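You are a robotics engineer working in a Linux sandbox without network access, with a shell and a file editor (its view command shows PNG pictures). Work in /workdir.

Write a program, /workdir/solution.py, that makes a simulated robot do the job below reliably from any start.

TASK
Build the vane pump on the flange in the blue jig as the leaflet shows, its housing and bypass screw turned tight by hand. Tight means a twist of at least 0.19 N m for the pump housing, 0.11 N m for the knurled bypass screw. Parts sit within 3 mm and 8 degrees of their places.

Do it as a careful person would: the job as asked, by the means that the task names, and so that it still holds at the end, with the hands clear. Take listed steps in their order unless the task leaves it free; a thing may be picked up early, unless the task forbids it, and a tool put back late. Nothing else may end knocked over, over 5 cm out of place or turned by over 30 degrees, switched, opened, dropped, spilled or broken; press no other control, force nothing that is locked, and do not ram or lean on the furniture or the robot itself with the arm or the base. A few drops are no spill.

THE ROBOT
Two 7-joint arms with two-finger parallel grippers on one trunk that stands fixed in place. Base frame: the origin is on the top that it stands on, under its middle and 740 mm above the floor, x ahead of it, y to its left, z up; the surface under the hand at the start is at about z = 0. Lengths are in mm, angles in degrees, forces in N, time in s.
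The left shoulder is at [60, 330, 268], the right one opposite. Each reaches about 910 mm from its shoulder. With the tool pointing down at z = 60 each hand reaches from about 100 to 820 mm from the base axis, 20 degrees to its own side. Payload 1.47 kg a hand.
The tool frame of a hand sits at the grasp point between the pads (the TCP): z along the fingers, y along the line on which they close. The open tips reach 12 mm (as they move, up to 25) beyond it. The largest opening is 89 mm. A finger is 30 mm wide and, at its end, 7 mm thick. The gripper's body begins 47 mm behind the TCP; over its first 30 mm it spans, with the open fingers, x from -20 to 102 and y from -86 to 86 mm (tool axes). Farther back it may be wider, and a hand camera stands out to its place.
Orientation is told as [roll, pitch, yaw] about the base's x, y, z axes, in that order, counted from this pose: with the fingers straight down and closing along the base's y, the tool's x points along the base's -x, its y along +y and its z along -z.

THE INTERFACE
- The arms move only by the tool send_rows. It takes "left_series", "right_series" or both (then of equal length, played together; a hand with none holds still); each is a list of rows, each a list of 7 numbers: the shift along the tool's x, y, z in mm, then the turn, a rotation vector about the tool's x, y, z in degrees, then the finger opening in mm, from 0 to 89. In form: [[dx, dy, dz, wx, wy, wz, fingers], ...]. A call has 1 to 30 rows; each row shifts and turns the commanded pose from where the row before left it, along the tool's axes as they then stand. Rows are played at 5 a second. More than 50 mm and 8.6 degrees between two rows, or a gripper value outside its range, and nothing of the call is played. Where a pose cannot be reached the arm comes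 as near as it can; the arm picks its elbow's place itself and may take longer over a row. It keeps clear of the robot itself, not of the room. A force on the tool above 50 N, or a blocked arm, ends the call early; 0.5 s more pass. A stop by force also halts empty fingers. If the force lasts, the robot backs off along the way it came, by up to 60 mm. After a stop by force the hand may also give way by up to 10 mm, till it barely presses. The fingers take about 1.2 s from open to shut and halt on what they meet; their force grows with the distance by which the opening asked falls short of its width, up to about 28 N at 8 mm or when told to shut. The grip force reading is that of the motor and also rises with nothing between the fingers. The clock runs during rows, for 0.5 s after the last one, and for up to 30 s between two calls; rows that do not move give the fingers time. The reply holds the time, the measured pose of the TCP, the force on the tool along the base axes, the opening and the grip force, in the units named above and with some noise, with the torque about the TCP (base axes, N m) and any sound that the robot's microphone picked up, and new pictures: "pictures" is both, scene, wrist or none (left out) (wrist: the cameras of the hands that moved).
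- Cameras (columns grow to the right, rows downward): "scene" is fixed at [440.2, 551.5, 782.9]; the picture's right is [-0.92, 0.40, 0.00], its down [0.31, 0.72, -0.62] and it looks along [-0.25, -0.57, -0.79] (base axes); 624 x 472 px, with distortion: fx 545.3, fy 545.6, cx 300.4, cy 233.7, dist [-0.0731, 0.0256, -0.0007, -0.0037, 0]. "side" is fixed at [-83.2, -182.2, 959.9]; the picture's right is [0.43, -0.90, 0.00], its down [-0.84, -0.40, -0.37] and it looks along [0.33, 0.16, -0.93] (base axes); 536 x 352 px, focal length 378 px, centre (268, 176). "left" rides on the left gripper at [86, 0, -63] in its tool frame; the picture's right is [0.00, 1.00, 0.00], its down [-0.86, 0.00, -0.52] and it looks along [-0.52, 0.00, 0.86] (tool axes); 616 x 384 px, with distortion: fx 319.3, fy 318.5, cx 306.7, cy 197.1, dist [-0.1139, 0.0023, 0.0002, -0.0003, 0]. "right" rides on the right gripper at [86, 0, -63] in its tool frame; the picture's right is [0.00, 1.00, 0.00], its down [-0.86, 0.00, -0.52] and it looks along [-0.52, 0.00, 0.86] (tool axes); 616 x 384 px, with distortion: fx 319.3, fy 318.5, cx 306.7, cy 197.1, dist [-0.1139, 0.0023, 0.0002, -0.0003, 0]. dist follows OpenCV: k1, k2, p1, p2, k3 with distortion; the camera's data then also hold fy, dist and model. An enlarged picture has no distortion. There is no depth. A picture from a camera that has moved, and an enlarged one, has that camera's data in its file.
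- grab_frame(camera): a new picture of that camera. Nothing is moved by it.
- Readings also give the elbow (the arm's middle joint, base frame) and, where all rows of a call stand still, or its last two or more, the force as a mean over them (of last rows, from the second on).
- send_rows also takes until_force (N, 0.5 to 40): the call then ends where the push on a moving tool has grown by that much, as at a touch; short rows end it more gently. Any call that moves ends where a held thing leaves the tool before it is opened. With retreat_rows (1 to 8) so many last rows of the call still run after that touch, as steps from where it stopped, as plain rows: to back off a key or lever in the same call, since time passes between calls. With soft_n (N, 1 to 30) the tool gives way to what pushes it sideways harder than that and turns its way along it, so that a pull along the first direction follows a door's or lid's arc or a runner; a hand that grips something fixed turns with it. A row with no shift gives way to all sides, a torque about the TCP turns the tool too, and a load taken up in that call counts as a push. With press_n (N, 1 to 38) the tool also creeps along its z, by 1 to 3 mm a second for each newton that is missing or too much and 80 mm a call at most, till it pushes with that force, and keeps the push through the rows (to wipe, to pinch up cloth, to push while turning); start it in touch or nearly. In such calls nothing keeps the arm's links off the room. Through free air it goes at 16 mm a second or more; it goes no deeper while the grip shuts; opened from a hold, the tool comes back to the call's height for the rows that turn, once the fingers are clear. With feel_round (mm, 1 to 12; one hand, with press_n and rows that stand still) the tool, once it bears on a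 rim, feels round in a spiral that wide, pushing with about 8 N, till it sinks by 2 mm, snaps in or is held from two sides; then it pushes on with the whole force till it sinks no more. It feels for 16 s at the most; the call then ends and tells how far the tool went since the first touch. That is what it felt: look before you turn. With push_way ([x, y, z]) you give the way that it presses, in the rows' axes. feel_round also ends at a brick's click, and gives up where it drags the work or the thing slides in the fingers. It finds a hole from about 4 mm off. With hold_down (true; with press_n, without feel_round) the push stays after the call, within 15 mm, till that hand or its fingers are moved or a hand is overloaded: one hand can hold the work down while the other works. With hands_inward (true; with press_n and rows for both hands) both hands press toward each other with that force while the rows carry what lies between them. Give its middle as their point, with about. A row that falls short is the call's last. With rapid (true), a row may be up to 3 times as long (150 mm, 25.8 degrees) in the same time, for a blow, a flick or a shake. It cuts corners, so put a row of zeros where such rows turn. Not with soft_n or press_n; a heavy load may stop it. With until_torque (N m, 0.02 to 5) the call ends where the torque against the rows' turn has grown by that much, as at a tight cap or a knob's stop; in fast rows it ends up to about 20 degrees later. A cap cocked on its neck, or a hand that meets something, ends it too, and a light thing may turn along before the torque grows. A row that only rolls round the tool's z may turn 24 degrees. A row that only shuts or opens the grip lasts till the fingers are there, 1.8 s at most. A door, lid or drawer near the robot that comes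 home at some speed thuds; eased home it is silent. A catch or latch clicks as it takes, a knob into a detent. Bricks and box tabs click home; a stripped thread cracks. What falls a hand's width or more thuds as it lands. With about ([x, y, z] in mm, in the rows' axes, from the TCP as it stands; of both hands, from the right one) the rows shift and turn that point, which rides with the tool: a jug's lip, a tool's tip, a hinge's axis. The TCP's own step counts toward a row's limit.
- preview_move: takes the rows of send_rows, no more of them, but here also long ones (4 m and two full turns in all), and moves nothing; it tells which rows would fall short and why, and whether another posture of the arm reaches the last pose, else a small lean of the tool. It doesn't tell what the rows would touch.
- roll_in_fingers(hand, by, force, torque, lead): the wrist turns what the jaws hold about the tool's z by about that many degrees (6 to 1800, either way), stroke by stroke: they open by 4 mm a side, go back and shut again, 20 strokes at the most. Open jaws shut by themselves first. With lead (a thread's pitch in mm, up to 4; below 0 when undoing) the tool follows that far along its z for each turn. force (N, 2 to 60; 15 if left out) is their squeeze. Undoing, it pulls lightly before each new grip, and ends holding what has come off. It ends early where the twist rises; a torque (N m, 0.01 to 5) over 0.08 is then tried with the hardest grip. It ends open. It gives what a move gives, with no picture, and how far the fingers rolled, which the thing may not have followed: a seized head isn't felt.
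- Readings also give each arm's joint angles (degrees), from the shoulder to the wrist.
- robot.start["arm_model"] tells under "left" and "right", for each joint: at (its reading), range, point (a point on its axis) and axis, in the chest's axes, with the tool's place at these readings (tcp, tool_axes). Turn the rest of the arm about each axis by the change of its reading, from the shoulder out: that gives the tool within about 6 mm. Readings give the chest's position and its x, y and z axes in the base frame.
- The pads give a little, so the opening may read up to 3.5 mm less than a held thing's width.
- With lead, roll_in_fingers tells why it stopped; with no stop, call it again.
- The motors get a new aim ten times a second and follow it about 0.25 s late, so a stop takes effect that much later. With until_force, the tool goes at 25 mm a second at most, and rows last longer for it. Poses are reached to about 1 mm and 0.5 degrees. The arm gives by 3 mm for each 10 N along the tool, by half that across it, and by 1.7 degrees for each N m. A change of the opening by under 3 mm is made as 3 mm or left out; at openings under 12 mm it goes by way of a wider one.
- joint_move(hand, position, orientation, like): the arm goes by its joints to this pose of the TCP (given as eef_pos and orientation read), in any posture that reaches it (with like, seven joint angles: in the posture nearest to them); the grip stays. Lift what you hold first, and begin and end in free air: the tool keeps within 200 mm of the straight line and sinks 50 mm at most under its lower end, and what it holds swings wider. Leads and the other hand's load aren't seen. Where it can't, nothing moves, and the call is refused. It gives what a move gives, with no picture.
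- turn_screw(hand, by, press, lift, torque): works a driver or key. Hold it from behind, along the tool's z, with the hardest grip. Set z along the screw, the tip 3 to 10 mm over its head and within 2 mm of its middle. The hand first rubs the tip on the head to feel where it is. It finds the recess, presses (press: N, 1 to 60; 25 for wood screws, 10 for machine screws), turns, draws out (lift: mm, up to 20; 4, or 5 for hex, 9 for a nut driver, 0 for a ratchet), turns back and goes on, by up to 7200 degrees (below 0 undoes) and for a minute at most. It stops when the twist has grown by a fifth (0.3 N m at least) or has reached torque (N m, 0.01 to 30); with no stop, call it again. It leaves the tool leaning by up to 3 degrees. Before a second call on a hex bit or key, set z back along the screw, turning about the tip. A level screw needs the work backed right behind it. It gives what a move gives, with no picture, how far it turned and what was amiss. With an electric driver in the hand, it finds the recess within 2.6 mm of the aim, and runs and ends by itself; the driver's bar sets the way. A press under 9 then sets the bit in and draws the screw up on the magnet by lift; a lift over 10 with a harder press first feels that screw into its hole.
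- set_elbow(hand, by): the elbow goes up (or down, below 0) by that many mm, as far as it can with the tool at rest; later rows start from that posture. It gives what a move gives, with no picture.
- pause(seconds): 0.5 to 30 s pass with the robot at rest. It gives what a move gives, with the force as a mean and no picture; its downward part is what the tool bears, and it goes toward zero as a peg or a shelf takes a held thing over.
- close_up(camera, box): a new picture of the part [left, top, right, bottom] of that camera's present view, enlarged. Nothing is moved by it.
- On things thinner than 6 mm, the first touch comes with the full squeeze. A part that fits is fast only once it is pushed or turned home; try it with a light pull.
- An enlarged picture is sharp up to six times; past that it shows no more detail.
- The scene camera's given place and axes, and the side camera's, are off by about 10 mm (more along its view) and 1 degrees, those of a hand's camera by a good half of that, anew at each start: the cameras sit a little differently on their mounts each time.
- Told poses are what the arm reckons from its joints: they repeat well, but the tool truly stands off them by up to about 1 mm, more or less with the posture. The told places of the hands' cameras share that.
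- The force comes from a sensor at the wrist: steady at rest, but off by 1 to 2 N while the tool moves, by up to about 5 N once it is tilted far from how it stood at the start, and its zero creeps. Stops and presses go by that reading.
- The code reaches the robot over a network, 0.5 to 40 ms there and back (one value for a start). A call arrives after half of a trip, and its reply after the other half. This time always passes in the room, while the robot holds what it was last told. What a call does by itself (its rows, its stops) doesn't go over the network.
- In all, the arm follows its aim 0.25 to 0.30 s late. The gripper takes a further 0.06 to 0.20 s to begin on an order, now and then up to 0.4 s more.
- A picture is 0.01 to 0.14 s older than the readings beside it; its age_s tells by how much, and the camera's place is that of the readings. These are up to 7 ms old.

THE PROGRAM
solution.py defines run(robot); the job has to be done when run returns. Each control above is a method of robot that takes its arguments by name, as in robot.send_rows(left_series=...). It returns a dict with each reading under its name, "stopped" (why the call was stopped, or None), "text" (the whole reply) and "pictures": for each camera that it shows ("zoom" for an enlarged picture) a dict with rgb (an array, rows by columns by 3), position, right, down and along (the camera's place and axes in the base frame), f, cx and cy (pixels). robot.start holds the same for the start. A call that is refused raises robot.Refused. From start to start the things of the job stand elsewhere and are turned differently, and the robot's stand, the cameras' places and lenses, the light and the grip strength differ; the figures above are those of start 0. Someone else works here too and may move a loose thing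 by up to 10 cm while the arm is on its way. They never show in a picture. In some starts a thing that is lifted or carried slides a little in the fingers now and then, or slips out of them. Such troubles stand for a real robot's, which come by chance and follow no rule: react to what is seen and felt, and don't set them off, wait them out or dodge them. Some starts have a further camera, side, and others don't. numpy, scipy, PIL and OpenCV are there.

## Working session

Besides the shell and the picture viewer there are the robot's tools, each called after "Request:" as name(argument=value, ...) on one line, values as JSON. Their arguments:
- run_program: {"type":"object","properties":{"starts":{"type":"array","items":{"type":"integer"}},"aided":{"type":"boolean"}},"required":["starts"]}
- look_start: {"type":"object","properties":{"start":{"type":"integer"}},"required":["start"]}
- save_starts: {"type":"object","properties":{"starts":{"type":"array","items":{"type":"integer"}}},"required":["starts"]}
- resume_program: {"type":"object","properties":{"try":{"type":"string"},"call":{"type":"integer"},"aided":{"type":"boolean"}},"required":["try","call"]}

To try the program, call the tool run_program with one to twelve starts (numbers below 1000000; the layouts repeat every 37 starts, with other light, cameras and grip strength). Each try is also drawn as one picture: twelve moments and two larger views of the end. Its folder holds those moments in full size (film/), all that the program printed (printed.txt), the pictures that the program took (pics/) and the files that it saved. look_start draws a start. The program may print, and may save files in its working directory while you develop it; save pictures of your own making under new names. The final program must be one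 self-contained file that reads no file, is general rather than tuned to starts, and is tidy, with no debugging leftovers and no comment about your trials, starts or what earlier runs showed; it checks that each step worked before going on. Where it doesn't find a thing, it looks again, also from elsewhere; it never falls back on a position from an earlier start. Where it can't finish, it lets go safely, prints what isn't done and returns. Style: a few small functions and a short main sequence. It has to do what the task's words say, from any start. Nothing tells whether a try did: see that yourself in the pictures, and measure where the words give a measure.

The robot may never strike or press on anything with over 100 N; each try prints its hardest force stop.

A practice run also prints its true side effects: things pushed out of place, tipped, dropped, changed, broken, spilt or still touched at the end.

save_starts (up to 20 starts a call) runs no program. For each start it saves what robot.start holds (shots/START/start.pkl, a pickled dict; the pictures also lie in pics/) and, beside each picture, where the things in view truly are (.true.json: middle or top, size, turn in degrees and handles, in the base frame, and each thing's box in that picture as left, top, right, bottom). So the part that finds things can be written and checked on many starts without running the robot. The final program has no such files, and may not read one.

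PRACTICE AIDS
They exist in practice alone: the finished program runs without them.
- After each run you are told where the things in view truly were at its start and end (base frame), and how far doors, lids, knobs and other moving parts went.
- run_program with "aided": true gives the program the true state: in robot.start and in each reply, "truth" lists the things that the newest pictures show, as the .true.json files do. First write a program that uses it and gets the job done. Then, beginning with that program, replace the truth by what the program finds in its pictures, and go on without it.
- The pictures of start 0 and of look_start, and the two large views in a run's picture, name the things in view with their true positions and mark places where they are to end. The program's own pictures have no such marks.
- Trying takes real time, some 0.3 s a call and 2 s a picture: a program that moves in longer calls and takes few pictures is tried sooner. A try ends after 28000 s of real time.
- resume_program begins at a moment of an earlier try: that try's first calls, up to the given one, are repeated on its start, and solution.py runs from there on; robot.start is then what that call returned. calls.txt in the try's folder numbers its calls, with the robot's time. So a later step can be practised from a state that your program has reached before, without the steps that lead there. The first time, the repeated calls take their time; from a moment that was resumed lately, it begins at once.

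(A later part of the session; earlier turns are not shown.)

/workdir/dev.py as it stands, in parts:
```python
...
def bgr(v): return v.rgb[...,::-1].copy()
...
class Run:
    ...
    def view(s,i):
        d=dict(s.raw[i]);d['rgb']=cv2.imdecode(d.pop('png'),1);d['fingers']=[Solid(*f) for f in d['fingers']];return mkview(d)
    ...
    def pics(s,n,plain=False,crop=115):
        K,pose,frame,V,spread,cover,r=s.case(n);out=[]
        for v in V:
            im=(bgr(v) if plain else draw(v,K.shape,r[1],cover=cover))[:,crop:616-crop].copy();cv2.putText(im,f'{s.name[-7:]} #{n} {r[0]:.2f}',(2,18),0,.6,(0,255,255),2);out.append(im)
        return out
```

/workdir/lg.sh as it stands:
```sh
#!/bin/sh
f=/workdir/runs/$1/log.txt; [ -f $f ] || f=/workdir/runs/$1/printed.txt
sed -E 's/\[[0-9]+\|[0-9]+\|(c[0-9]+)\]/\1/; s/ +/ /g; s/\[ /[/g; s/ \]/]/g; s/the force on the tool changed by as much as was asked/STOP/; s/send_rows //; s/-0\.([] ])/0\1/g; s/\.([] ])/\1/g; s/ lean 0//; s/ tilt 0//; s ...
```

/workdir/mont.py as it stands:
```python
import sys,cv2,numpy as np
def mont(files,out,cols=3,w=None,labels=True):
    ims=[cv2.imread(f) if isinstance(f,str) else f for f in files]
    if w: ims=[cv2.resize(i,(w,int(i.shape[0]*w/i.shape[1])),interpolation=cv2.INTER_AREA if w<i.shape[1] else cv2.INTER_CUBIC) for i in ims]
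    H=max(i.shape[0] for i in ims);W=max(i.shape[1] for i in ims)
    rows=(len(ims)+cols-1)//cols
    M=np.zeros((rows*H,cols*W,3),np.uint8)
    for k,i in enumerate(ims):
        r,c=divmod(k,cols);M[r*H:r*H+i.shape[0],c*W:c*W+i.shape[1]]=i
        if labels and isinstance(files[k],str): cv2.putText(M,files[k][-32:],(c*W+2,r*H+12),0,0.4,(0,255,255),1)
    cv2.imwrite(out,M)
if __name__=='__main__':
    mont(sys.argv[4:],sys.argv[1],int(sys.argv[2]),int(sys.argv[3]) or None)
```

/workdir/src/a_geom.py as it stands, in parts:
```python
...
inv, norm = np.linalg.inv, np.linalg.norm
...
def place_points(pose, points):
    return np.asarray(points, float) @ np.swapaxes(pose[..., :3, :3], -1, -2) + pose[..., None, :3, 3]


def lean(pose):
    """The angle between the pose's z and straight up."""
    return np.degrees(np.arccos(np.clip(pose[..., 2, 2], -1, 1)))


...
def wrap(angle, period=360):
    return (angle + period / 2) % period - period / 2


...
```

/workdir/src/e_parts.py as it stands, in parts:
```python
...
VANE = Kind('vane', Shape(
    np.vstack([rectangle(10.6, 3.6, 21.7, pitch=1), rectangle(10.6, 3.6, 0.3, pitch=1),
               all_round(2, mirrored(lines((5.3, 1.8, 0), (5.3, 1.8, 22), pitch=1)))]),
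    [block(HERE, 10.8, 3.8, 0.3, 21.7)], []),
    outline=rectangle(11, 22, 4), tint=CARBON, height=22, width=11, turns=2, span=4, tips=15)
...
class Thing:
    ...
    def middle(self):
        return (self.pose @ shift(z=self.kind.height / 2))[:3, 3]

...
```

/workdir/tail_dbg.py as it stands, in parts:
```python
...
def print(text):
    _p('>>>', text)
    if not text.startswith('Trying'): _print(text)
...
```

Request:
run_program(starts=[0,1,3,4,7,10,11,12], aided=true)

```text
start 0: the program ran to its end; ended at 980 s after 481 calls; force stops 0; side effects: none; picture: runs/027_start0/film.png
truly, at the start (base frame, mm): carbon end plate middle [250.0, 318.0, 13.0], turned 176.0 degrees; slotted rotor middle [23.0, 200.0, 11.0], turned 97.0 degrees; cam ring middle [342.0, 46.0, 11.0], turned 49.0 degrees; carbon vane middle [190.0, -184.0, 19.0], turned 7.0 degrees; carbon vane middle [195.0, -224.0, 19.0], turned 7.0 degrees; carbon vane middle [199.0, -264.0, 19.0], turned 7.0 degrees; carbon vane middle [204.0, -303.0, 19.0], turned 7.0 degrees; carbon end plate middle [127.0, 21.0, 5.0], turned -1.0 degrees; pump housing middle [346.0, -117.0, 38.0], turned -59.0 degrees; knurled bypass screw middle [277.0, -256.0, 20.0], turned -39.0 degrees; leaflet middle [513.0, -60.0, 133.0], turned -91.0 degrees; kitting board middle [250.0, -238.0, 12.0], turned -83.0 degrees; brass elbow middle [541.0, -476.0, 12.0], turned -83.0 degrees; kitting board middle [250.0, 231.0, 4.0], turned -92.0 degrees; brass elbow middle [590.0, -476.0, 12.0], turned 167.0 degrees; brass elbow middle [541.0, -525.0, 12.0], turned 178.0 degrees
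truly, at the end (base frame, mm): carbon end plate middle [250.0, 30.0, 80.0], turned 90.0 degrees; slotted rotor middle [250.0, 30.0, 64.0], turned -46.0 degrees; cam ring middle [250.0, 29.0, 64.0], turned -90.0 degrees; carbon end plate middle [250.0, 30.0, 49.0], turned 90.0 degrees; pump housing middle [250.0, 30.0, 68.0], turned 33.0 degrees; knurled bypass screw middle [250.0, -42.0, 33.0], turned -143.0 degrees
The pump is built.

start 1: the program ran to its end; ended at 1251 s after 612 calls; force stops 0; side effects: none; picture: runs/027_start1/film.png
truly, at the start (base frame, mm): carbon end plate middle [415.0, 135.0, 5.0], turned 1.0 degrees; slotted rotor middle [166.0, -46.0, 11.0], turned -96.0 degrees; cam ring middle [179.0, 191.0, 19.0], turned -4.0 degrees; carbon vane middle [264.0, -273.0, 19.0], turned -4.0 degrees; carbon vane middle [261.0, -313.0, 19.0], turned -4.0 degrees; carbon vane middle [259.0, -353.0, 19.0], turned -4.0 degrees; carbon vane middle [256.0, -393.0, 19.0], turned -4.0 degrees; carbon end plate middle [301.0, 55.0, 10.0], turned -121.0 degrees; pump housing middle [423.0, -313.0, 41.0], turned -54.0 degrees; knurled bypass screw middle [316.0, -507.0, 12.0], turned -141.0 degrees; leaflet middle [599.0, -128.0, 133.0], turned -97.0 degrees; kitting board middle [227.0, 140.0, 4.0], turned -68.0 degrees
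truly, at the end (base frame, mm): carbon end plate middle [300.0, -120.0, 83.0], turned -89.0 degrees; slotted rotor middle [300.0, -120.0, 64.0], turned 135.0 degrees; cam ring middle [300.0, -120.0, 64.0], turned -90.0 degrees; carbon vane middle [312.0, -134.0, 77.0], turned 177.0 degrees; carbon vane middle [291.0, -110.0, 64.0], turned 134.0 degrees; carbon vane middle [310.0, -110.0, 64.0], turned 43.0 degrees; carbon vane middle [290.0, -129.0, 64.0], turned -136.0 degrees; carbon end plate middle [300.0, -120.0, 48.0], turned 90.0 degrees; pump housing middle [300.0, -120.0, 71.0], turned 84.0 degrees; knurled bypass screw middle [316.0, -507.0, 12.0], turned -141.0 degrees
Stopped, as the housing could not be tightened. Not done: housing, bypass screw.

start 3: the program ran to its end; ended at 831 s after 414 calls; force stops 0; side effects: none; picture: runs/027_start3/film.png
truly, at the start (base frame, mm): carbon end plate middle [364.0, 254.0, 13.0], turned 107.0 degrees; slotted rotor middle [123.0, 181.0, 11.0], turned -155.0 degrees; cam ring middle [205.0, 11.0, 11.0], turned 176.0 degrees; carbon vane middle [234.0, -113.0, 19.0], turned -3.0 degrees; carbon vane middle [231.0, -153.0, 19.0], turned -3.0 degrees; carbon vane middle [229.0, -193.0, 19.0], turned -3.0 degrees; carbon vane middle [227.0, -233.0, 19.0], turned -3.0 degrees; carbon end plate middle [421.0, 3.0, 5.0], turned 85.0 degrees; pump housing middle [390.0, -116.0, 40.0], turned -124.0 degrees; knurled bypass screw middle [500.0, -161.0, 12.0], turned 73.0 degrees; leaflet middle [592.0, 126.0, 133.0], turned -84.0 degrees; kitting board middle [283.0, -176.0, 12.0], turned -93.0 degrees; kitting board middle [318.0, 339.0, 4.0], turned -76.0 degrees
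truly, at the end (base frame, mm): carbon end plate middle [300.0, 79.0, 80.0], turned 90.0 degrees; slotted rotor middle [300.0, 80.0, 64.0], turned -136.0 degrees; cam ring middle [300.0, 79.0, 64.0], turned -90.0 degrees; carbon end plate middle [300.0, 80.0, 49.0], turned 90.0 degrees; pump housing middle [300.0, 80.0, 68.0], turned 34.0 degrees; knurled bypass screw middle [300.0, 8.0, 33.0], turned 167.0 degrees
The pump is built.

start 4: the program ran to its end; ended at 2027 s after 898 calls; force stops 0; side effects: none; picture: runs/027_start4/film.png
truly, at the start (base frame, mm): carbon end plate middle [411.0, 337.0, 5.0], turned -132.0 degrees; slotted rotor middle [211.0, 146.0, 19.0], turned 146.0 degrees; cam ring middle [64.0, 183.0, 11.0], turned 69.0 degrees; carbon vane middle [230.0, -219.0, 19.0], turned -21.0 degrees; carbon vane middle [215.0, -256.0, 19.0], turned -21.0 degrees; carbon vane middle [201.0, -293.0, 19.0], turned -21.0 degrees; carbon vane middle [186.0, -330.0, 19.0], turned -21.0 degrees; carbon end plate middle [416.0, 114.0, 9.0], turned 107.0 degrees; pump housing middle [334.0, -308.0, 42.0], turned 176.0 degrees; knurled bypass screw middle [214.0, -363.0, 20.0], turned -102.0 degrees; leaflet middle [616.0, -28.0, 133.0], turned -97.0 degrees; kitting board middle [290.0, 162.0, 4.0], turned -79.0 degrees
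truly, at the end (base frame, mm): carbon end plate middle [300.0, -20.0, 49.0], turned 90.0 degrees; slotted rotor middle [300.0, -20.0, 64.0], turned 46.0 degrees; cam ring middle [300.0, -20.0, 64.0], turned -90.0 degrees; carbon vane middle [289.0, -10.0, 64.0], turned 136.0 degrees; carbon vane middle [291.0, -30.0, 64.0], turned -132.0 degrees; carbon vane middle [309.0, -11.0, 64.0], turned 47.0 degrees; carbon vane middle [309.0, -29.0, 64.0], turned -45.0 degrees; carbon end plate middle [494.0, -70.0, 29.0], turned 149.0 degrees; pump housing middle [334.0, -308.0, 42.0], turned 176.0 degrees; knurled bypass screw middle [214.0, -363.0, 20.0], turned -102.0 degrees
Stopped, as the upper end plate could not be fitted. Not done: upper end plate, housing, bypass screw.

start 7: the program ran to its end; ended at 972 s after 460 calls; force stops 0; side effects: none; picture: runs/027_start7/film.png
truly, at the start (base frame, mm): carbon end plate middle [501.0, 297.0, 5.0], turned -27.0 degrees; slotted rotor middle [139.0, -119.0, 11.0], turned 0.0 degrees; cam ring middle [95.0, 152.0, 11.0], turned -137.0 degrees; carbon vane middle [296.0, -161.0, 19.0], turned -9.0 degrees; carbon vane middle [290.0, -200.0, 19.0], turned -9.0 degrees; carbon vane middle [284.0, -240.0, 19.0], turned -9.0 degrees; carbon vane middle [278.0, -279.0, 19.0], turned -9.0 degrees; carbon end plate middle [428.0, 34.0, 5.0], turned 9.0 degrees; pump housing middle [389.0, -160.0, 42.0], turned -47.0 degrees; knurled bypass screw middle [348.0, -255.0, 20.0], turned 169.0 degrees; leaflet middle [615.0, 23.0, 133.0], turned -93.0 degrees; kitting board middle [339.0, -228.0, 12.0], turned -99.0 degrees; kitting board middle [290.0, 250.0, 4.0], turned -90.0 degrees; brass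 elbow middle [591.0, -476.0, 12.0], turned -83.0 degrees; brass elbow middle [640.0, -476.0, 12.0], turned 167.0 degrees; brass elbow middle [591.0, -525.0, 12.0], turned 178.0 degrees
truly, at the end (base frame, mm): carbon end plate middle [301.0, 30.0, 80.0], turned 90.0 degrees; slotted rotor middle [300.0, 30.0, 64.0], turned -136.0 degrees; cam ring middle [300.0, 30.0, 64.0], turned 90.0 degrees; carbon vane middle [310.0, 20.0, 64.0], turned 134.0 degrees; carbon vane middle [291.0, 40.0, 64.0], turned 134.0 degrees; carbon vane middle [310.0, 39.0, 64.0], turned -138.0 degrees; carbon vane middle [290.0, 20.0, 64.0], turned -136.0 degrees; carbon end plate middle [300.0, 30.0, 49.0], turned 90.0 degrees; pump housing middle [300.0, 30.0, 68.0], turned -143.0 degrees; knurled bypass screw middle [300.0, -42.0, 33.0], turned -150.0 degrees
The pump is built.

start 10: the program ran to its end; ended at 1225 s after 610 calls; force stops 0; side effects: none; picture: runs/027_start10/film.png
truly, at the start (base frame, mm): carbon end plate middle [414.0, 165.0, 5.0], turned -133.0 degrees; slotted rotor middle [126.0, -54.0, 11.0], turned -106.0 degrees; cam ring middle [93.0, 127.0, 11.0], turned 29.0 degrees; carbon vane middle [252.0, -270.0, 19.0], turned -6.0 degrees; carbon vane middle [248.0, -310.0, 19.0], turned -6.0 degrees; carbon vane middle [244.0, -350.0, 19.0], turned -6.0 degrees; carbon vane middle [241.0, -390.0, 19.0], turned -6.0 degrees; carbon end plate middle [439.0, -81.0, 5.0], turned -150.0 degrees; pump housing middle [371.0, -322.0, 42.0], turned -95.0 degrees; knurled bypass screw middle [468.0, -389.0, 12.0], turned 114.0 degrees; kitting board middle [299.0, -335.0, 12.0], turned -96.0 degrees; brass elbow middle [591.0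, -626.0, 12.0], turned -83.0 degrees; brass elbow middle [591.0, -675.0, 12.0], turned 178.0 degrees; kitting board middle [290.0, 100.0, 4.0], turned -90.0 degrees; brass elbow middle [640.0, -626.0, 12.0], turned 167.0 degrees; parts bin middle [640.0, -650.0, 30.0], turned -90.0 degrees
truly, at the end (base frame, mm): carbon end plate middle [300.0, -120.0, 80.0], turned 90.0 degrees; slotted rotor middle [300.0, -120.0, 64.0], turned -46.0 degrees; cam ring middle [300.0, -121.0, 64.0], turned -90.0 degrees; carbon vane middle [291.0, -110.0, 64.0], turned 134.0 degrees; carbon vane middle [309.0, -130.0, 64.0], turned 132.0 degrees; carbon vane middle [311.0, -110.0, 64.0], turned 42.0 degrees; carbon vane middle [290.0, -130.0, 64.0], turned 42.0 degrees; carbon end plate middle [300.0, -120.0, 49.0], turned -90.0 degrees; pump housing middle [300.0, -120.0, 68.0], turned 31.0 degrees; knurled bypass screw middle [300.0, -192.0, 33.0], turned -83.0 degrees
The pump is built.

start 11: the program ran to its end; ended at 900 s after 441 calls; force stops 0; side effects: none; picture: runs/027_start11/film.png
truly, at the start (base frame, mm): carbon end plate middle [102.0, 16.0, 5.0], turned 127.0 degrees; slotted rotor middle [215.0, 362.0, 11.0], turned -22.0 degrees; cam ring middle [136.0, 209.0, 11.0], turned 55.0 degrees; carbon vane middle [252.0, -207.0, 19.0], turned -1.0 degrees; carbon vane middle [251.0, -247.0, 19.0], turned -1.0 degrees; carbon vane middle [251.0, -287.0, 19.0], turned -1.0 degrees; carbon vane middle [250.0, -327.0, 19.0], turned -1.0 degrees; carbon end plate middle [119.0, -103.0, 5.0], turned 40.0 degrees; pump housing middle [425.0, -208.0, 39.0], turned -74.0 degrees; knurled bypass screw middle [257.0, -423.0, 12.0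], turned 136.0 degrees; leaflet middle [604.0, -48.0, 133.0], turned -92.0 degrees; brass elbow middle [591.0, -526.0, 12.0], turned -83.0 degrees; brass elbow middle [591.0, -575.0, 12.0], turned 178.0 degrees; kitting board middle [290.0, 200.0, 4.0], turned -90.0 degrees; brass elbow middle [640.0, -526.0, 12.0], turned 167.0 degrees; parts bin middle [640.0, -550.0, 30.0], turned -90.0 degrees
truly, at the end (base frame, mm): carbon end plate middle [300.0, -20.0, 49.0], turned 90.0 degrees; slotted rotor middle [300.0, -20.0, 64.0], turned -134.0 degrees; cam ring middle [300.0, -20.0, 64.0], turned 90.0 degrees; carbon end plate middle [300.0, -20.0, 80.0], turned 90.0 degrees; pump housing middle [300.0, -20.0, 68.0], turned -86.0 degrees; knurled bypass screw middle [300.0, -92.0, 33.0], turned 170.0 degrees
The pump is built.

start 12: the program ran to its end; ended at 1002 s after 507 calls; force stops 0; side effects: none; picture: runs/027_start12/film.png
truly, at the start (base frame, mm): carbon end plate middle [282.0, 227.0, 13.0], turned 55.0 degrees; slotted rotor middle [367.0, 11.0, 11.0], turned 167.0 degrees; cam ring middle [308.0, 338.0, 15.0], turned -163.0 degrees; carbon vane middle [243.0, -204.0, 19.0], turned -30.0 degrees; carbon vane middle [223.0, -238.0, 19.0], turned -30.0 degrees; carbon vane middle [203.0, -273.0, 19.0], turned -30.0 degrees; carbon vane middle [183.0, -308.0, 19.0], turned -30.0 degrees; carbon end plate middle [40.0, 184.0, 5.0], turned 165.0 degrees; pump housing middle [291.0, -257.0, 42.0], turned -135.0 degrees; knurled bypass screw middle [231.0, -317.0, 20.0], turned -13.0 degrees; leaflet middle [533.0, -59.0, 133.0], turned -89.0 degrees; kitting board middle [259.0, -282.0, 12.0], turned -120.0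 degrees; kitting board middle [287.0, 215.0, 4.0], turned -120.0 degrees; brass elbow middle [541.0, -526.0, 12.0], turned -83.0 degrees
truly, at the end (base frame, mm): carbon end plate middle [250.0, -20.0, 49.0], turned -90.0 degrees; slotted rotor middle [250.0, -20.0, 64.0], turned -48.0 degrees; cam ring middle [250.0, -20.0, 64.0], turned -90.0 degrees; carbon vane middle [260.0, -31.0, 64.0], turned 131.0 degrees; carbon end plate middle [250.0, -20.0, 80.0], turned -90.0 degrees; pump housing middle [250.0, -20.0, 68.0], turned -23.0 degrees; knurled bypass screw middle [250.0, -92.0, 33.0], turned -125.0 degrees
The pump is built.
```

```bash
cd /workdir; sort -k2 -n /tmp/mem.log | tail -1; pkill -f "sleep 120"; cp -r src bak/src_05; cat > tr.sh <<'E'
#!/bin/sh
for d in /workdir/runs/$1_start*; do k=$(basename $d); echo "== $k"; ./lg.sh $k | grep -E ">>>|left the tool" | grep -v "pump is built" | sed -E 's/>>> (Trying again: )?(the )?//; s/ F .*left the tool/ LEFT/; s/\{\} //' | cut -c1-90 | head -${2:-12} | tr '\n' ';'; echo; done
E
chmod +x tr.sh; ./tr.sh 027
```

```text
19:17:16 2380 4.08
== 027_start0
c119 right arm has no free way;
== 027_start1
c158 vane is not to be seen in the hand;c175 vane is not to be seen in the hand;c192 vane is not to be seen in the hand;c209 vane is not to be seen in the hand;c250 vane is not to be seen in the hand;c276 vane is not to be seen in the hand;c364 upper end plate does not go in;c413 upper end plate does not go in;c460 upper end plate does not go in;c505 upper end plate does not go in;c578 housing is not all the way down;c592 housing is not all the way down;
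== 027_start10
c120 cam ring is not between the fingers;c170 vane is not to be seen in the hand;c205 vane is not to be seen in the hand;c222 vane is not to be seen in the hand;c262 vane is not to be seen in the hand;c308 vane is not to be seen in the hand;c325 vane is not to be seen in the hand;c347 vane is not to be seen in the hand;c481 right hand was held up;c509 bypass screw is not seen on its seat;
== 027_start11
c124 [137.3 207.7 133.2] LEFT ;c125 cam ring is not between the fingers;c257 [429.4 -202 147] LEFT ;c258 housing is not between the fingers;
== 027_start12
c175 vane is not to be seen in the hand;c192 vane is not to be seen in the hand;c231 vane is not to be seen in the hand;
== 027_start3

== 027_start4
c120 right arm has no free way;c140 joint_move [303.3 -15.3 154.8] LEFT ;c141 end plate is not between the fingers;c193 end plate is not between the fingers;c308 right hand was held up;c344 joint_move [319.2 -175.9 187.1] LEFT ;c345 vane is not between the fingers;c366 vane is not between the fingers;c367 joint_move [332.5 108.7 205.9] LEFT ;c399 vane is not between the fingers;c413 vane is not to be seen in the hand;c495 no end plate is to be seen;
== 027_start7
c144 joint_move [309.3 20 163.1] LEFT ;c145 vane is not between the fingers;c215 left hand was held up;c316 no hand can get at the bypass screw;c339 bypass screw is no longer where it was;c349 bypass screw is no longer where it was;
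```

```bash
cd /workdir; cat > t15.py <<'E'
from dev import *
ims=[]
for run in ('027_start1','027_start10','027_start12','027_start3','027_start4','027_start0','027_start7','027_start11'):
    R=Run(run);N=[n for n,l in enumerate(R.log) if l[0]=='search' and l[1]=='vane' and l[5][2]==4]
    print(run,[round(float(R.log[n][7][0]),2) for n in N])
    n=min(N,key=lambda n:R.log[n][7][0]);ims.append(R.pics(n,True,200)[0])
cv2.imwrite('pics/m30.png',cv2.resize(np.hstack(ims[:6]),None,fx=.7,fy=.7,interpolation=cv2.INTER_AREA))
E
python t15.py
```

```text
027_start1 [0.08, -0.0, 0.05, 0.13, 0.09, 0.3, 0.11, 0.03, 0.15, 0.47, 0.21]
027_start10 [-0.09, 0.1, 0.04, -0.2, 0.29, -0.08, 0.47, -0.13, -0.12, -0.01, 0.32]
027_start12 [0.49, 0.36, -0.12, -0.1, 0.36, 0.18, 0.16, 0.25]
027_start3 [0.43, 0.31, 0.44, 0.46]
027_start4 [0.22, 0.38, 0.31, 0.46, 0.14, 0.3]
027_start0 [0.3, 0.25, 0.35, 0.46]
027_start7 [0.45, 0.4, 0.37]
027_start11 [0.34, 0.32, 0.29, 0.36]
```

View /workdir/pics/m30.png

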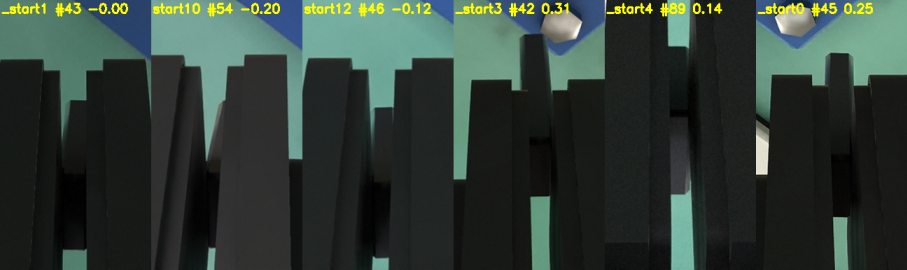

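```bash
cd /workdir; for k in 1 10; do ./lg.sh 027_start$k | sed -n '/GRIP vane/,/GRIP end/p' | awk '/GRIP/{printf "%s %s s%s: ",$1,$4,$6;n=0} /search vane/{n++; if(n==2){$1=$2=$3=$4="";print}}' | sed 's/  */ /g' | cut -c1-150 | head -7; done;  ./lg.sh 027_start1 | sed -n '/^c209/,/GRIP end/p' | grep -E "until_force': 12|feel|GRIP|rotor" | cut -c1-130 | head -24
```

```text
c129 right s15: 0.08 [0.1 0 1.9 0 0 0] [316.3 -136.4 135.3] lean 15 err [-3.7 3.6 0.3] tilt 15 true [5 0.1 0.2]
c149 right s15: -0.00 [0.1 0.1 -0.2 0 0 0] [285.6 -135.9 133] lean 15 err [2.6 3.1 -1] tilt 15 true [4.2 0.4 -0.2]
c166 right s15: 0.05 [0.1 0 1.1 0 0 0] [285.6 -135.7 134.7] lean 15 err [-0.4 0.3 0.7] yaw 1 tilt 14 true [0.3 -0.5 0.5]
c183 right s15: 0.13 [-0.1 0 1.2 0 0 0] [285.2 -135.9 134.9] lean 15 err [0.2 0.1 0.9] yaw 1 tilt 14 true [0 0 0.3]
c200 right s15: 0.09 [-0.1 0 1.5 0 0 0] [285.3 -135.8 135.1] lean 15 err [-0.7 0.2 1.1] yaw 1 tilt 16 true [0.5 -0.7 0.6]
c217 right s0: 0.30 [0.1 -0.1 2.6 0 0 0] [291.8 -111.4 135.3] err [-0.2 0.6 2.3] tilt 1 true [0.7 -0.3 0.3]
c241 right s15: 0.11 [0.1 0 1.6 0 0 0] [285.9 -135.5 135.3] lean 15 err [2.9 3.5 0.3] yaw 1 tilt 15 true [4.4 0.6 0.2]
c159 right s15: -0.09 [-0.1 0 -3.9 0 0 0] [284.4 -103.7 129.2] lean 15 err [0.4 0.3 -3.8] yaw 1 tilt 16 true [-1.2 -0.5 -0.3]
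c178 right s15: 0.10 [-0.1 0 -4.3 0 0 0] [284.4 -103.5 129.2] lean 15 err [-0.6 0.5 -4.8] yaw 1 tilt 14 true [-0.6 0 0.6]
c196 right s15: 0.04 [-0.1 0 -0.3 0 0 0] [284.3 -135.9 133.3] lean 15 err [0.3 0.1 -0.7] yaw 1 tilt 15 true [-0.5 0.1 0.4]
c213 right s15: -0.20 [0.1 0 3.8 0 0 0] [285.5 -135.4 137.7] lean 15 err [3.5 4.6 2.7] tilt 14 true [5 0.8 -0.3]
c230 right s30: 0.29 [-0.1 0 0.3 0 0 0] [298.2 -119 134.9] lean 30 err [0.2 0 -0.1] yaw 1 tilt 31 true [-0.2 -0.2 0.4]
c253 right s15: -0.08 [-0.1 0 -1.8 0 0 0] [283.3 -137.5 131.8] lean 15 err [-0.7 0.5 -1.2] yaw 1 tilt 16 true [-0.2 -0.9 -0.6]
c270 right s55: 0.47 [0.1 0 0.3 0 0 0] [331.7 -92.8 136.2] lean 55 err [-0.3 0.2 1.2] tilt 53 true [1.1 0.4 -0.5]
c217 GRIP vane right slant 0 yaw 177
c231 #61 search rotor 0.69 [-0.2 -0.3 0 0 0 -0.1] [300.8 -120.9 64] err [0.8 -0.9 0] true [-0.9 0.6 0]
c234 {'until_force': 12} [291.7 -109.5 113.5] F [-0.8 0 0.5] Mz 0.0 yaw -45.3 w 4.0 STOP 
c235 {'feel_round': 3} [290.4 -110.1 107.5] F [-1.6 -0.6 1.7] Mz -0.01 yaw -45.4 w 4.0 it sank and bears again, or is held from tw
c236 {'until_force': 12} [290.9 -109.7 107.7] F [-1.2 -1 2.8] Mz -0.01 yaw -45.4 w 4.0 None 
c240 #62 search rotor 0.66 [0.3 0.3 0 0 0 -1.1] [301.1 -120.6 64] err [1.1 -0.6 0] yaw -1 true [-0.8 0.9 0]
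c241 GRIP vane right slant 15 yaw -4
c258 GRIP vane right slant 15 yaw -1
c268 #70 search rotor 0.69 [0.2 0.6 0 0 0 0.8] [301.3 -120 64] err [1.3 0 0] yaw -1 true [-1.1 0.6 0]
c271 {'until_force': 12} [290.3 -130.4 118.9] F [0.1 0.2 0.8] Mz 0.02 yaw -135.5 w 4.0 STOP 
c272 {'feel_round': 3} [290.7 -126.9 111.4] F [-0.5 -0.1 1.9] Mz 0.04 yaw -135.2 w 4.0 it sank and bears again, or is held from tw
c273 {'until_force': 12} [291.4 -126.3 110.6] F [-3.4 -2.5 9.7] Mz 0.03 yaw -135.3 w 4.0 None 
c284 GRIP vane right slant 55 yaw 177
c298 #77 search rotor 0.58 [-0.8 -0.3 0 0 0 -3.5] [300.5 -120.3 64] err [0.5 -0.3 0] yaw -2 true [-1.3 0 0]
c301 {'until_force': 12} [319.8 -103.8 109.8] F [1.2 2 0.4] Mz -0.02 yaw -139.2 w 4.0 None 
c305 #78 search rotor 0.64 [0.4 0.1 0 0 0 -0.6] [300.9 -120.2 64] err [0.9 -0.2 0] yaw -1 true [-0.5 0.3 0]
c306 GRIP vane right slant 15 yaw 176
c316 #82 search rotor 0.68 [0.1 0.2 0 0 0 0.4] [300.9 -120 64] err [0.9 0 0] true [-0.9 0.2 0]
c319 {'until_force': 12} [289.3 -129.8 115.9] F [0 -0.4 0] Mz 0.02 yaw 40.7 w 4.0 STOP 
c320 {'feel_round': 3} [286.3 -129.7 109] F [-0.6 -0.8 1.8] Mz 0.04 yaw 43.1 w 4.0 it sank and bears again, or is held from two si
c321 {'until_force': 12} [286.5 -129.8 109.8] F [0.3 -0.2 0.1] Mz 0.02 yaw 43.0 w 4.0 None 
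c325 #83 search rotor 0.65 [-0.2 -0.2 0 0 0 0.2] [300.7 -120.2 64] err [0.7 -0.2 0] true [-0.9 0 0]
c326 GRIP end plate left slant 0 yaw -14
```

```bash
cd /workdir; cat > t15.py <<'E'
from dev import *
ims=[]
for run in ('027_start1','027_start10','027_start12','027_start3','027_start4','027_start0','027_start7','027_start11'):
    R=Run(run);out=[]
    for n,l in enumerate(R.log):
        if l[0]=='search' and l[1]=='vane' and l[5][0]==6:
            m=Thing(VANE,l[7][1]).middle();T=min((t for t in R.raw[l[4][0]]['truth'] if t['name'].endswith('vane')),key=lambda t:norm(t['centre']-m))
            out.append(f"{l[7][0]:.2f}/{norm((l[3][:3,3]-T['centre'])[:2]):.0f}>{norm((m-T['centre'])[:2]):.0f}")
    print(run[-7:],*out)
    N=[l[4][0] for l in R.log if l[0]=='search' and l[1]=='rotor' and l[5][0]==4]
    if run=='027_start1': ims+=[bgr(R.view(i))[:,116:500] for i in N if R.raw[i]['call'] in (282,283,325)]
    elif len(ims)<6: ims.append(bgr(R.view(N[-1]))[:,116:500])
cv2.imwrite('pics/m31.png',cv2.resize(np.vstack([np.hstack(ims[:3]),np.hstack(ims[3:6])]),None,fx=.62,fy=.62,interpolation=cv2.INTER_AREA))
E
python t15.py; ./lg.sh 027_start1 | sed -n '/^c273/,/^c284/p' | cut -c1-150
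```

```text
_start1 0.52/0>5 0.62/0>4 0.53/0>0 0.51/2>1 0.52/1>1 0.53/1>2 0.56/1>5 0.49/1>5 0.47/2>2 0.45/1>1
start10 0.57/2>1 0.57/1>1 0.59/2>1 0.48/1>6 0.65/1>0 0.59/2>1 0.55/1>1 0.48/2>6 0.57/0>6 0.52/1>1 0.63/0>0
start12 0.49/2>2 0.59/2>6 0.55/2>6 0.61/1>1 0.43/2>0 0.47/1>0 0.51/3>1
_start3 0.50/1>1 0.49/1>1 0.53/1>1 0.50/2>1
_start4 0.53/1>0 0.46/1>1 0.49/2>7 0.56/1>1 0.54/1>1 0.60/1>1 0.51/2>5 0.64/1>1 0.64/0>1
_start0 0.54/0>0 0.58/1>1 0.57/0>0 0.48/1>1
_start7 0.44/1>0 0.42/1>1 0.53/2>1 0.51/2>1
start11 0.48/1>1 0.54/3>1 0.56/3>1 0.57/3>5
c273 {'until_force': 12} [291.4 -126.3 110.6] F [-3.4 -2.5 9.7] Mz 0.03 yaw -135.3 w 4.0 None 
c276 #71 search vane 0.15 [0 0.1 1.5 0 0 0] [287.5 -129.9 130.9] lean 15 err [4.5 5.1 4.9] yaw 1 tilt 19 true [5.3 0.5 -5]
c276 #72 search vane 0.15 [0.3 0 1.1 0 0 0] [287.3 -130.2 130.6] lean 15 err [4.3 4.8 4.6] yaw 1 tilt 19 true [5.3 0.5 -5]
c276 >>> Trying again: the vane is not to be seen in the hand
c278 {'until_force': 5} [255.1 -354.6 56.9] F [0.5 0.5 0.2] Mz 0.01 yaw -2.6 w 4.0 STOP 
c284 #73 recognise vane 2 [253.7 -353.8 18] 0.56 [256.5 -354.1 19.9] lean 127 err [1.5 -0.1 0.9] yaw 1 tilt 52
```

View /workdir/pics/m31.png

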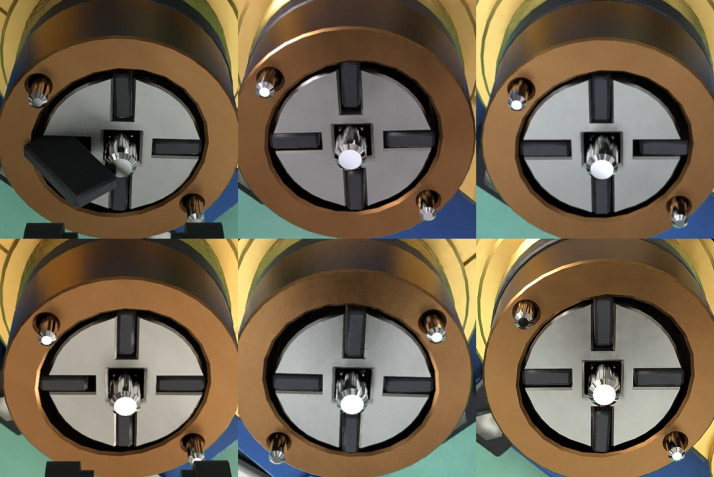

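```bash
cd /workdir; ./lg.sh 027_start4 | sed -n '/^c11[0-9] refused/,/^c215/p' | grep -v "search jig" | sed -E 's/ (err|true) \[[^]]*\]//g; s/#[0-9]+ //; s/end plate/P/' | cut -c1-135 | head -30; echo; ./lg.sh 027_start4 | sed -n '/^c300/,/^c415/p' | sed -E 's/ (true) \[[^]]*\]//g; s/#[0-9]+ //' | grep -v "search rotor"| cut -c1-125 | awk '!(/search vane/ && $1==p){print} {p=(/search vane/)?$1:""}' | head -34
```

```text
(no output)
```

```bash
cd /workdir; cat > lr.sh <<'E'
#!/bin/sh
# lr.sh run from to [width]
/workdir/lg.sh $1 | awk -v a=$2 -v b=$3 '{n=substr($1,2)+0} n>=a && n<=b' | grep -v "search jig" | sed -E 's/ true \[[^]]*\]//g; s/#[0-9]+ //; s/end plate/P/; s/bypass screw/S/; s/Trying again: //; s/ Mz [^ ]+ yaw [^ ]+//; s/it sank and bears.*/sank/; s/it found no way there; nothing//; s/[{}]//g; s/.until_force.: /UF/; s/\.[0-9]([] ])/\1/g' | awk '!($2=="search" && $1==p){print} {p=($2=="search")?$1:""}' | cut -c1-${4:-120}
E
chmod +x lr.sh; ./lr.sh 027_start4 112 200; echo; ./lr.sh 027_start4 343 415
```

```text
c120 recognise S 2 [-117 -125 0] 0.25 [-114 -130 20] lean 116 err [-328 232 0] yaw 9 tilt 90
c120 GRIP P right slant 0 yaw 167
c120 >>> the right arm has no free way
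c132 recognise P 2 [416 115 0] 0.75 [415 113 9] lean 10 err [-0 -0 0] tilt 10
c132 GRIP P right slant 0 yaw -13
c134 search P 0.76 [-0 -0 0 0 0 0] [415 112 9] lean 10 err [-0 -1 0] tilt 10
c140 joint_move  [303 -15 154] F [-0 0 -0] w 44 the held thing left the tool 
c141 >>> the P is not between the fingers
c148 search P 0.25 [-0 -0 -7 0 0 -12] [300 -19 41] err [-193 50 12] yaw -71 tilt 90
c155 search P 0.14 [1 0 -14 0 0 6] [301 -20 33] err [-193 49 4] yaw -53 tilt 90
c159 recognise P 2 [303 -15 82] 0.11 [315 -10 79] lean 27 err [-178 60 50] yaw 48 tilt 90
c163 scan P 2 0.55@350,44 0.49@252,44 0.45@352,-122 0.45@372,-246
c167 recognise P 2 [349 44 10] 0.14 [337 39 11] err [-156 109 -17] yaw 27 tilt 90
c171 recognise P 2 [252 44 10] 0.16 [262 32 14] err [-231 102 -14] yaw 60 tilt 90
c175 recognise P 2 [352 -122 10] 0.12 [341 -108 12] err [-152 -38 -16] yaw -78 tilt 90
c179 recognise P 2 [249 -123 10] 0.09 [258 -105 2] err [-235 -35 -26] yaw -81 tilt 90
c186 recognise P 2 [205 118 24] 0.12 [210 135 3] err [-200 -201 -1] yaw 54
c186 GRIP P left slant 0 yaw -102
c188 search P 0.74 [-0 -0 0 0 0 0] [411 337 4] err [0 0 -0]
c193 >>> the P is not between the fingers
c198 recognise P 2 [411 337 0] 0.01 [403 338 2] err [-93 1 -2] yaw 72

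c344 joint_move  [319 -175 187] F [0 0 -1] w 0 the held thing left the tool 
c345 >>> the vane is not between the fingers
c349 recognise vane 2 [320 -169 0] 0.67 [338 -163 2] lean 88 err [0 -0 0] tilt 90
c349 GRIP vane right slant 90 yaw 80
c351 search vane 0.60 [0 0 0 0 0 -0] [338 -163 2] lean 92 err [0 -0 0] tilt 90
c358 search vane 0.46 [-0 -0 3 0 0 0] [329 86 183] lean 40 err [-0 1 1] yaw -1 tilt 137
c361 search vane 0.51 [1 3 0 0 0 -3] [331 89 183] lean 40 err [1 4 1] yaw -5 tilt 137
c366 >>> the vane is not between the fingers
c367 joint_move  [332 108 205] F [0 1 -0] w 12 the held thing left the tool 
c372 recognise vane 2 [331 89 8] -0.00 [336 76 15] lean 15 err [51 8 1] yaw 31 tilt 90
c378 scan vane 2 0.81@488,-110 0.77@351,43 0.77@243,40 0.65@351,-122
c384 recognise vane 2 [351 43 10] 0.00 [346 42 11] lean 26 err [61 -25 -2] yaw 60 tilt 90
c389 recognise vane 2 [243 40 10] 0.00 [251 37 7] lean 27 err [-33 -30 -7] yaw -43 tilt 90
c395 recognise vane 2 [291 67 8] 0.57 [285 69 13] lean 88 err [0 1 -0] yaw 86 tilt 90
c395 GRIP vane right slant 90 yaw -146
c399 >>> the vane is not between the fingers
c404 recognise vane 2 [285 69 8] 0.58 [284 66 14] lean 92 err [-0 -1 0] yaw -40 tilt 90
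c404 GRIP vane right slant 90 yaw -146
c406 search vane 0.64 [0 0 0 0 0 0] [284 67 14] lean 92 err [-0 -0 0] yaw -39 tilt 90
c413 search vane 0.14 [0 0 2 0 0 0] [281 -4 130] lean 90 err [1 -1 1] yaw 1 tilt 95
c413 >>> the vane is not to be seen in the hand
c415 UF5 [303 80 39] F [-0 0 0] w 4 STOP 
```

```bash
cd /workdir; ./lg.sh 027_start4 | grep -E "^c(351|358|361) " | cut -c1-170; cat > t15.py <<'E'
from dev import *
R=Run('027_start4');N=[n for n,l in enumerate(R.log) if l[0]=='search' and R.raw[l[4][0]]['call'] in (358,361)]
ims=R.pics(N[0],False,130)+R.pics(N[-1],False,130)
cv2.imwrite('pics/m32.png',cv2.resize((255*(np.hstack(ims)/255)**.6).astype(np.uint8),None,fx=.8,fy=.8,interpolation=cv2.INTER_AREA))
E
python t15.py; sed -n 361,368p runs/027_start4/calls.txt | tr '\n' ';'
```

```text
c351 #78 search vane 0.60 [0.3 0.1 0 0 0 -0.2] [338.7 -163.3 2.2] lean 92 err [0.7 -0.3 0.2] tilt 90 true [-0.4 0.4 -0.2]
c358 #79 search vane 0.46 [-0.1 -0.1 3 0 0 0] [329.8 86.7 183.9] lean 40 err [-0.2 1.7 1.9] yaw -1 tilt 137 true [-0.2 -0.2 0.4]
c358 #80 search vane 0.46 [-0.3 -0.1 2.7 0 0 0] [329.8 86.4 183.9] lean 40 err [-0.2 1.4 1.9] yaw -1 tilt 137 true [-0.2 -0.2 0.4]
c361 #81 search vane 0.51 [1.3 3 0 0 0 -3.7] [331.1 89.7 183.9] lean 40 err [1.1 4.7 1.9] yaw -5 tilt 137 true [0.2 -1.7 -1.9]
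361 799.8 s close_up;362 801.2 s send_rows;363 803.9 s send_rows;364 806.7 s send_rows;365 808.5 s send_rows;366 810.1 s send_rows;367 811.1 s joint_move;368 813.1 s joint_move;
```

View /workdir/pics/m32.png

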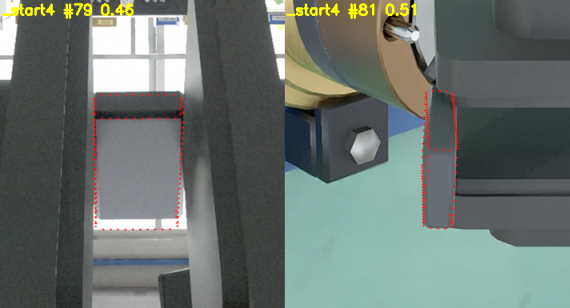

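```bash
cd /workdir; cat > t15.py <<'E'
from dev import *
R=Run('027_start4');o=[]
for n,l in enumerate(R.log):
    if l[1]=='end plate' and l[0]=='scan': o.append((n,len(l[4]),[(k,round(float(m),2)) for k,(m,p) in enumerate(l[7]) if norm(p[:2,3]-[494,-70])<40]))
    if l[1]=='end plate' and l[0]=='recognise' and norm(l[2][:2,3]-[494,-70])<40: o.append(('rec',n,l[2][:3,3].round().tolist(),round(float(l[7][0]),2)))
print(o)
for d in sorted(glob.glob('runs/027*')):
    R=Run(d[5:]);o=[]
    for n,l in enumerate(R.log):
        if l[0]=='search' and l[5][2]==4:
            T=[t for t in R.raw[l[4][0]]['truth'] if t['name'].endswith(l[1])]
            if not T: continue
            t=min(T,key=lambda t:norm(t['centre']-l[3][:3,3]));e=place_points(inv(l[3]),[t['centre']])[0];dt=abs(wrap(t.get('tilt',0)-lean(l[3]),180))
            if norm(e)>2.5 or dt>3: o.append(f"c{R.raw[l[4][0]]['call']} {l[1][-5:]}{e.round().astype(int)}t{dt:.0f}")
    print(d[-7:],*o)
E
python t15.py; ./lr.sh 027_start7 208 216; ./lr.sh 027_start7 310 365 110 | grep -v scan | head -14;  ./lr.sh 027_start10 478 482; ./lr.sh 027_start10 502 513; ./lr.sh 027_start4 305 308
```

```text
[(8, 8, []), (31, 2, [(7, 0.36)]), (39, 2, []), (97, 8, []), (106, 8, []), (115, 8, []), (124, 8, [(7, 0.44)]), ('rec', 132, [480.0, -56.0, 0.0], 0.11), (133, 8, [(3, 0.46)]), ('rec', 137, [482.0, -56.0, 0.0], 0.12), (142, 8, []), (151, 8, [(6, 0.4)]), ('rec', 158, [480.0, -58.0, 0.0], 0.12), (160, 8, [])]
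_start0
_start1 c140 vane[5 0 0]t0 c158 vane[4 0 0]t0 c250 vane[4 1 0]t0 c267 vane[5 1 0]t0 c276 vane[ 5  1 -5]t4 c356 plate[2 2 0]t6 c497 plate[1 2 0]t4
start10 c222 vane[5 1 0]t1 c308 vane[6 1 0]t0 c325 vane[ 5  1 -1]t1
start11 c221 vane[ 5  0 -1]t1
start12 c87 plate[-2 -1 -1]t0 c146 vane[1 0 2]t4 c155 vane[ 2  1 -3]t3 c175 vane[7 0 0]t1 c192 vane[6 0 0]t0 c255 vane[-1  0  0]t4 c299 plate[ 0  1 -2]t0
_start3 c165 vane[-2  0 -4]t4
_start4 c358 vane[0 0 0]t83 c413 vane[-2  0  1]t5
_start7 c125  ring[ 0  1 -8]t0 c261 using[ 2  0 -5]t0
c208 GRIP P left slant 0 yaw 33
c212 search P 0.77 [0 0 0 0 0 0] [501 296 4] err [0 -0 -0]
c215 UF7 [503 296 28] F [0 -0 1] w 65 STOP 
c215 >>> the left hand was held up
c313 'until_torque': 0.28 [300 29 81] F [-0 0 -0] w 66 the torque grew by the amount asked 
c316 search housing 0.64 [0 0 -4 0 0 0] [300 29 68] err [0 -0 0]
c316 GRIP S left slant 40 yaw -0
c316 GRIP S left slant 40 yaw 90
c316 GRIP S left slant 55 yaw -0
c316 GRIP S left slant 40 yaw -90
c316 GRIP S left slant 40 yaw -0
c316 GRIP S left slant 40 yaw 90
c316 GRIP S left slant 70 yaw -5
c316 GRIP S left slant 40 yaw -90
c316 GRIP S left slant 40 yaw -0
c316 GRIP S left slant 40 yaw 90
c316 GRIP S right slant 70 yaw -5
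c316 GRIP S left slant 40 yaw -90
c478 search S 0.27 [-0 0 0 0 0 0] [292 146 20] lean 90 err [0 0 0] tilt 90
c481 UF7 [293 128 50] F [0 -0 0] w 34 the arm was blocked (forearm on something outside) 
c481 >>> the right hand was held up
c504 UF12 [322 -189 54] F [0 -1 3] w 24 None 
c509 search S 0.22 [0 -1 -7 0 0 -17] [300 -192 31] err [0 -0 -7] yaw 9
c509 >>> the S is not seen on its seat
c305 search vane 0.49 [-3 -4 0 0 0 -0] [195 -297 19] err [-5 -4 0] yaw -1
c308 UF7 [200 -299 57] F [-0 -0 -0] w 12 STOP 
c308 >>> the right hand was held up
```

```bash
cd /workdir; ./lr.sh 027_start7 317 375 110 | grep -v scan | awk '!($2=="GRIP" && $1==p){print} {p=($2=="GRIP")?$1:""}' | head -14; echo; ./lr.sh 027_start10 440 500 110 | tail -n 16; ./lg.sh 027_start10 | grep -E "leaflet" | cut -c1-140 | head -3;  ./lr.sh 027_start0 112 120
```

```text
c320 recognise S 2 [432 -160 8] 0.29 [434 -160 9] lean 90 err [86 94 -10] yaw 3 tilt 90
c328 recognise S 2 [444 -153 8] 0.27 [435 -161 9] lean 90 err [87 94 -10] yaw 4 tilt 90
c332 recognise S 2 [348 -69 10] 0.31 [349 -65 18] lean 90 err [1 190 -1] yaw 11 tilt 90
c336 recognise S 2 [357 -243 8] 0.45 [347 -255 20] lean 90 err [-0 -0 0] tilt 90
c336 GRIP S right slant 40 yaw 79
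c339 search S 0.18 [-1 -0 0 0 0 -0] [346 -255 20] lean 90 err [-1 -0 0] tilt 90
c339 >>> the S is no longer where it was
c346 recognise S 2 [347 -255 8] 0.49 [348 -255 20] lean 90 err [0 -0 0] tilt 90
c346 GRIP S right slant 40 yaw 79
c349 search S 0.21 [-2 -0 0 0 0 -0] [345 -255 20] lean 90 err [-2 -0 0] yaw -1 tilt 90
c349 >>> the S is no longer where it was
c356 recognise S 2 [348 -255 8] 0.47 [347 -255 20] lean 90 err [-0 -0 0] tilt 90
c356 GRIP S right slant 70 yaw -101
c358 search S 0.55 [-0 -0 0 0 0 0] [347 -255 20] lean 90 err [-0 -0 0] tilt 90

c455 'until_torque': 0.28 [298 -119 82] F [-0 0 0] w 66 the torque grew by the amount asked 
c459 'until_torque': 0.28 [299 -120 82] F [-0 0 0] w 66 the torque grew by the amount asked 
c462 search housing 0.62 [-0 0 -3 0 0 -0] [299 -120 68] err [-0 -0 0]
c462 GRIP S right slant 40 yaw -91
c462 GRIP S right slant 90 yaw 24
c465 search S 0.44 [0 -0 0 0 0 -0] [468 -390 12] lean 90 err [0 -1 0] tilt 90
c478 search S 0.27 [-0 0 0 0 0 0] [292 146 20] lean 90 err [0 0 0] tilt 90
c481 UF7 [293 128 50] F [0 -0 0] w 34 the arm was blocked (forearm on something outside) 
c481 >>> the right hand was held up
c490 recognise S 2 [292 146 8] 0.45 [293 146 20] lean 90 err [1 0 0] yaw -1 tilt 90
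c490 GRIP S left slant 55 yaw 88
c492 search S 0.57 [-0 -1 0 0 0 0] [292 145 20] lean 90 err [0 -0 0] tilt 90
c500 search S 0.66 [-0 1 -1 0 0 -3] [319 -189 77] lean 55 err [0 1 -0] yaw -5 tilt 55
c39 #3 scan leaflet 8 0.67@597,-140 0.59@-21,322 0.59@348,649 0.51@312,-221
c39 #4 search leaflet 0.45 [5.5 -0.6 0 0 0 1.9] [602.5 -140.7 132.5] err [4.5 0.3 -0.5] yaw 90 true [1 -1 133]
c39 #5 search leaflet 0.29 [1.5 1.3 0 0 0 0.9] [628.4 -552.6 132.5] err [30.4 -411.6 -0.5] yaw 95 true [9 413.9 133]
c114 search rotor 0.73 [-2 2 0 0 0 -1] [20 201 11] err [-2 1 0]
c119 >>> the right arm has no free way
```

```bash
cd /workdir; cat > solution.py <<'E'
def run(robot):
    s=robot.start;print(s['right_joint angles'],s['right_elbow']);robot.grab_frame(camera='scene')
E
```

```text
(no output)
```

Request:
resume_program(try="027_start10", call=481)

```text
start 10: the program ran to its end; ended at 960 s after 1 calls; force stops 0; side effects: wp housing is still touched; picture: runs/028_start10/film.png
truly, at the start (base frame, mm): carbon end plate middle [414.0, 165.0, 5.0], turned -133.0 degrees; slotted rotor middle [126.0, -54.0, 11.0], turned -106.0 degrees; cam ring middle [93.0, 127.0, 11.0], turned 29.0 degrees; carbon vane middle [252.0, -270.0, 19.0], turned -6.0 degrees; carbon vane middle [248.0, -310.0, 19.0], turned -6.0 degrees; carbon vane middle [244.0, -350.0, 19.0], turned -6.0 degrees; carbon vane middle [241.0, -390.0, 19.0], turned -6.0 degrees; carbon end plate middle [439.0, -81.0, 5.0], turned -150.0 degrees; pump housing middle [371.0, -322.0, 42.0], turned -95.0 degrees; knurled bypass screw middle [468.0, -389.0, 12.0], turned 114.0 degrees; kitting board middle [299.0, -335.0, 12.0], turned -96.0 degrees; brass elbow middle [591.0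, -626.0, 12.0], turned -83.0 degrees; brass elbow middle [591.0, -675.0, 12.0], turned 178.0 degrees; kitting board middle [290.0, 100.0, 4.0], turned -90.0 degrees; brass elbow middle [640.0, -626.0, 12.0], turned 167.0 degrees; parts bin middle [640.0, -650.0, 30.0], turned -90.0 degrees
truly, at the end (base frame, mm): carbon end plate middle [300.0, -120.0, 80.0], turned 90.0 degrees; slotted rotor middle [300.0, -120.0, 64.0], turned -47.0 degrees; cam ring middle [300.0, -121.0, 64.0], turned -90.0 degrees; carbon vane middle [291.0, -110.0, 64.0], turned 134.0 degrees; carbon vane middle [309.0, -131.0, 64.0], turned 133.0 degrees; carbon vane middle [244.0, -352.0, 19.0], turned -5.0 degrees; carbon vane middle [289.0, -130.0, 64.0], turned 43.0 degrees; carbon end plate middle [300.0, -120.0, 49.0], turned -90.0 degrees; pump housing middle [300.0, -120.0, 68.0], turned 33.0 degrees; knurled bypass screw middle [295.0, 145.0, 20.0], turned -3.0 degrees; kitting board middle [290.0, 100.0, 4.0], turned -90.0 degrees; leaflet middle [598.0, -141.0, 133.0], turned -89.0 degrees
[-1.6, 45.5, 51.3, 145.9, -14.3, -30.1, -45.1] [293.1, -295.0, 450.0]
```

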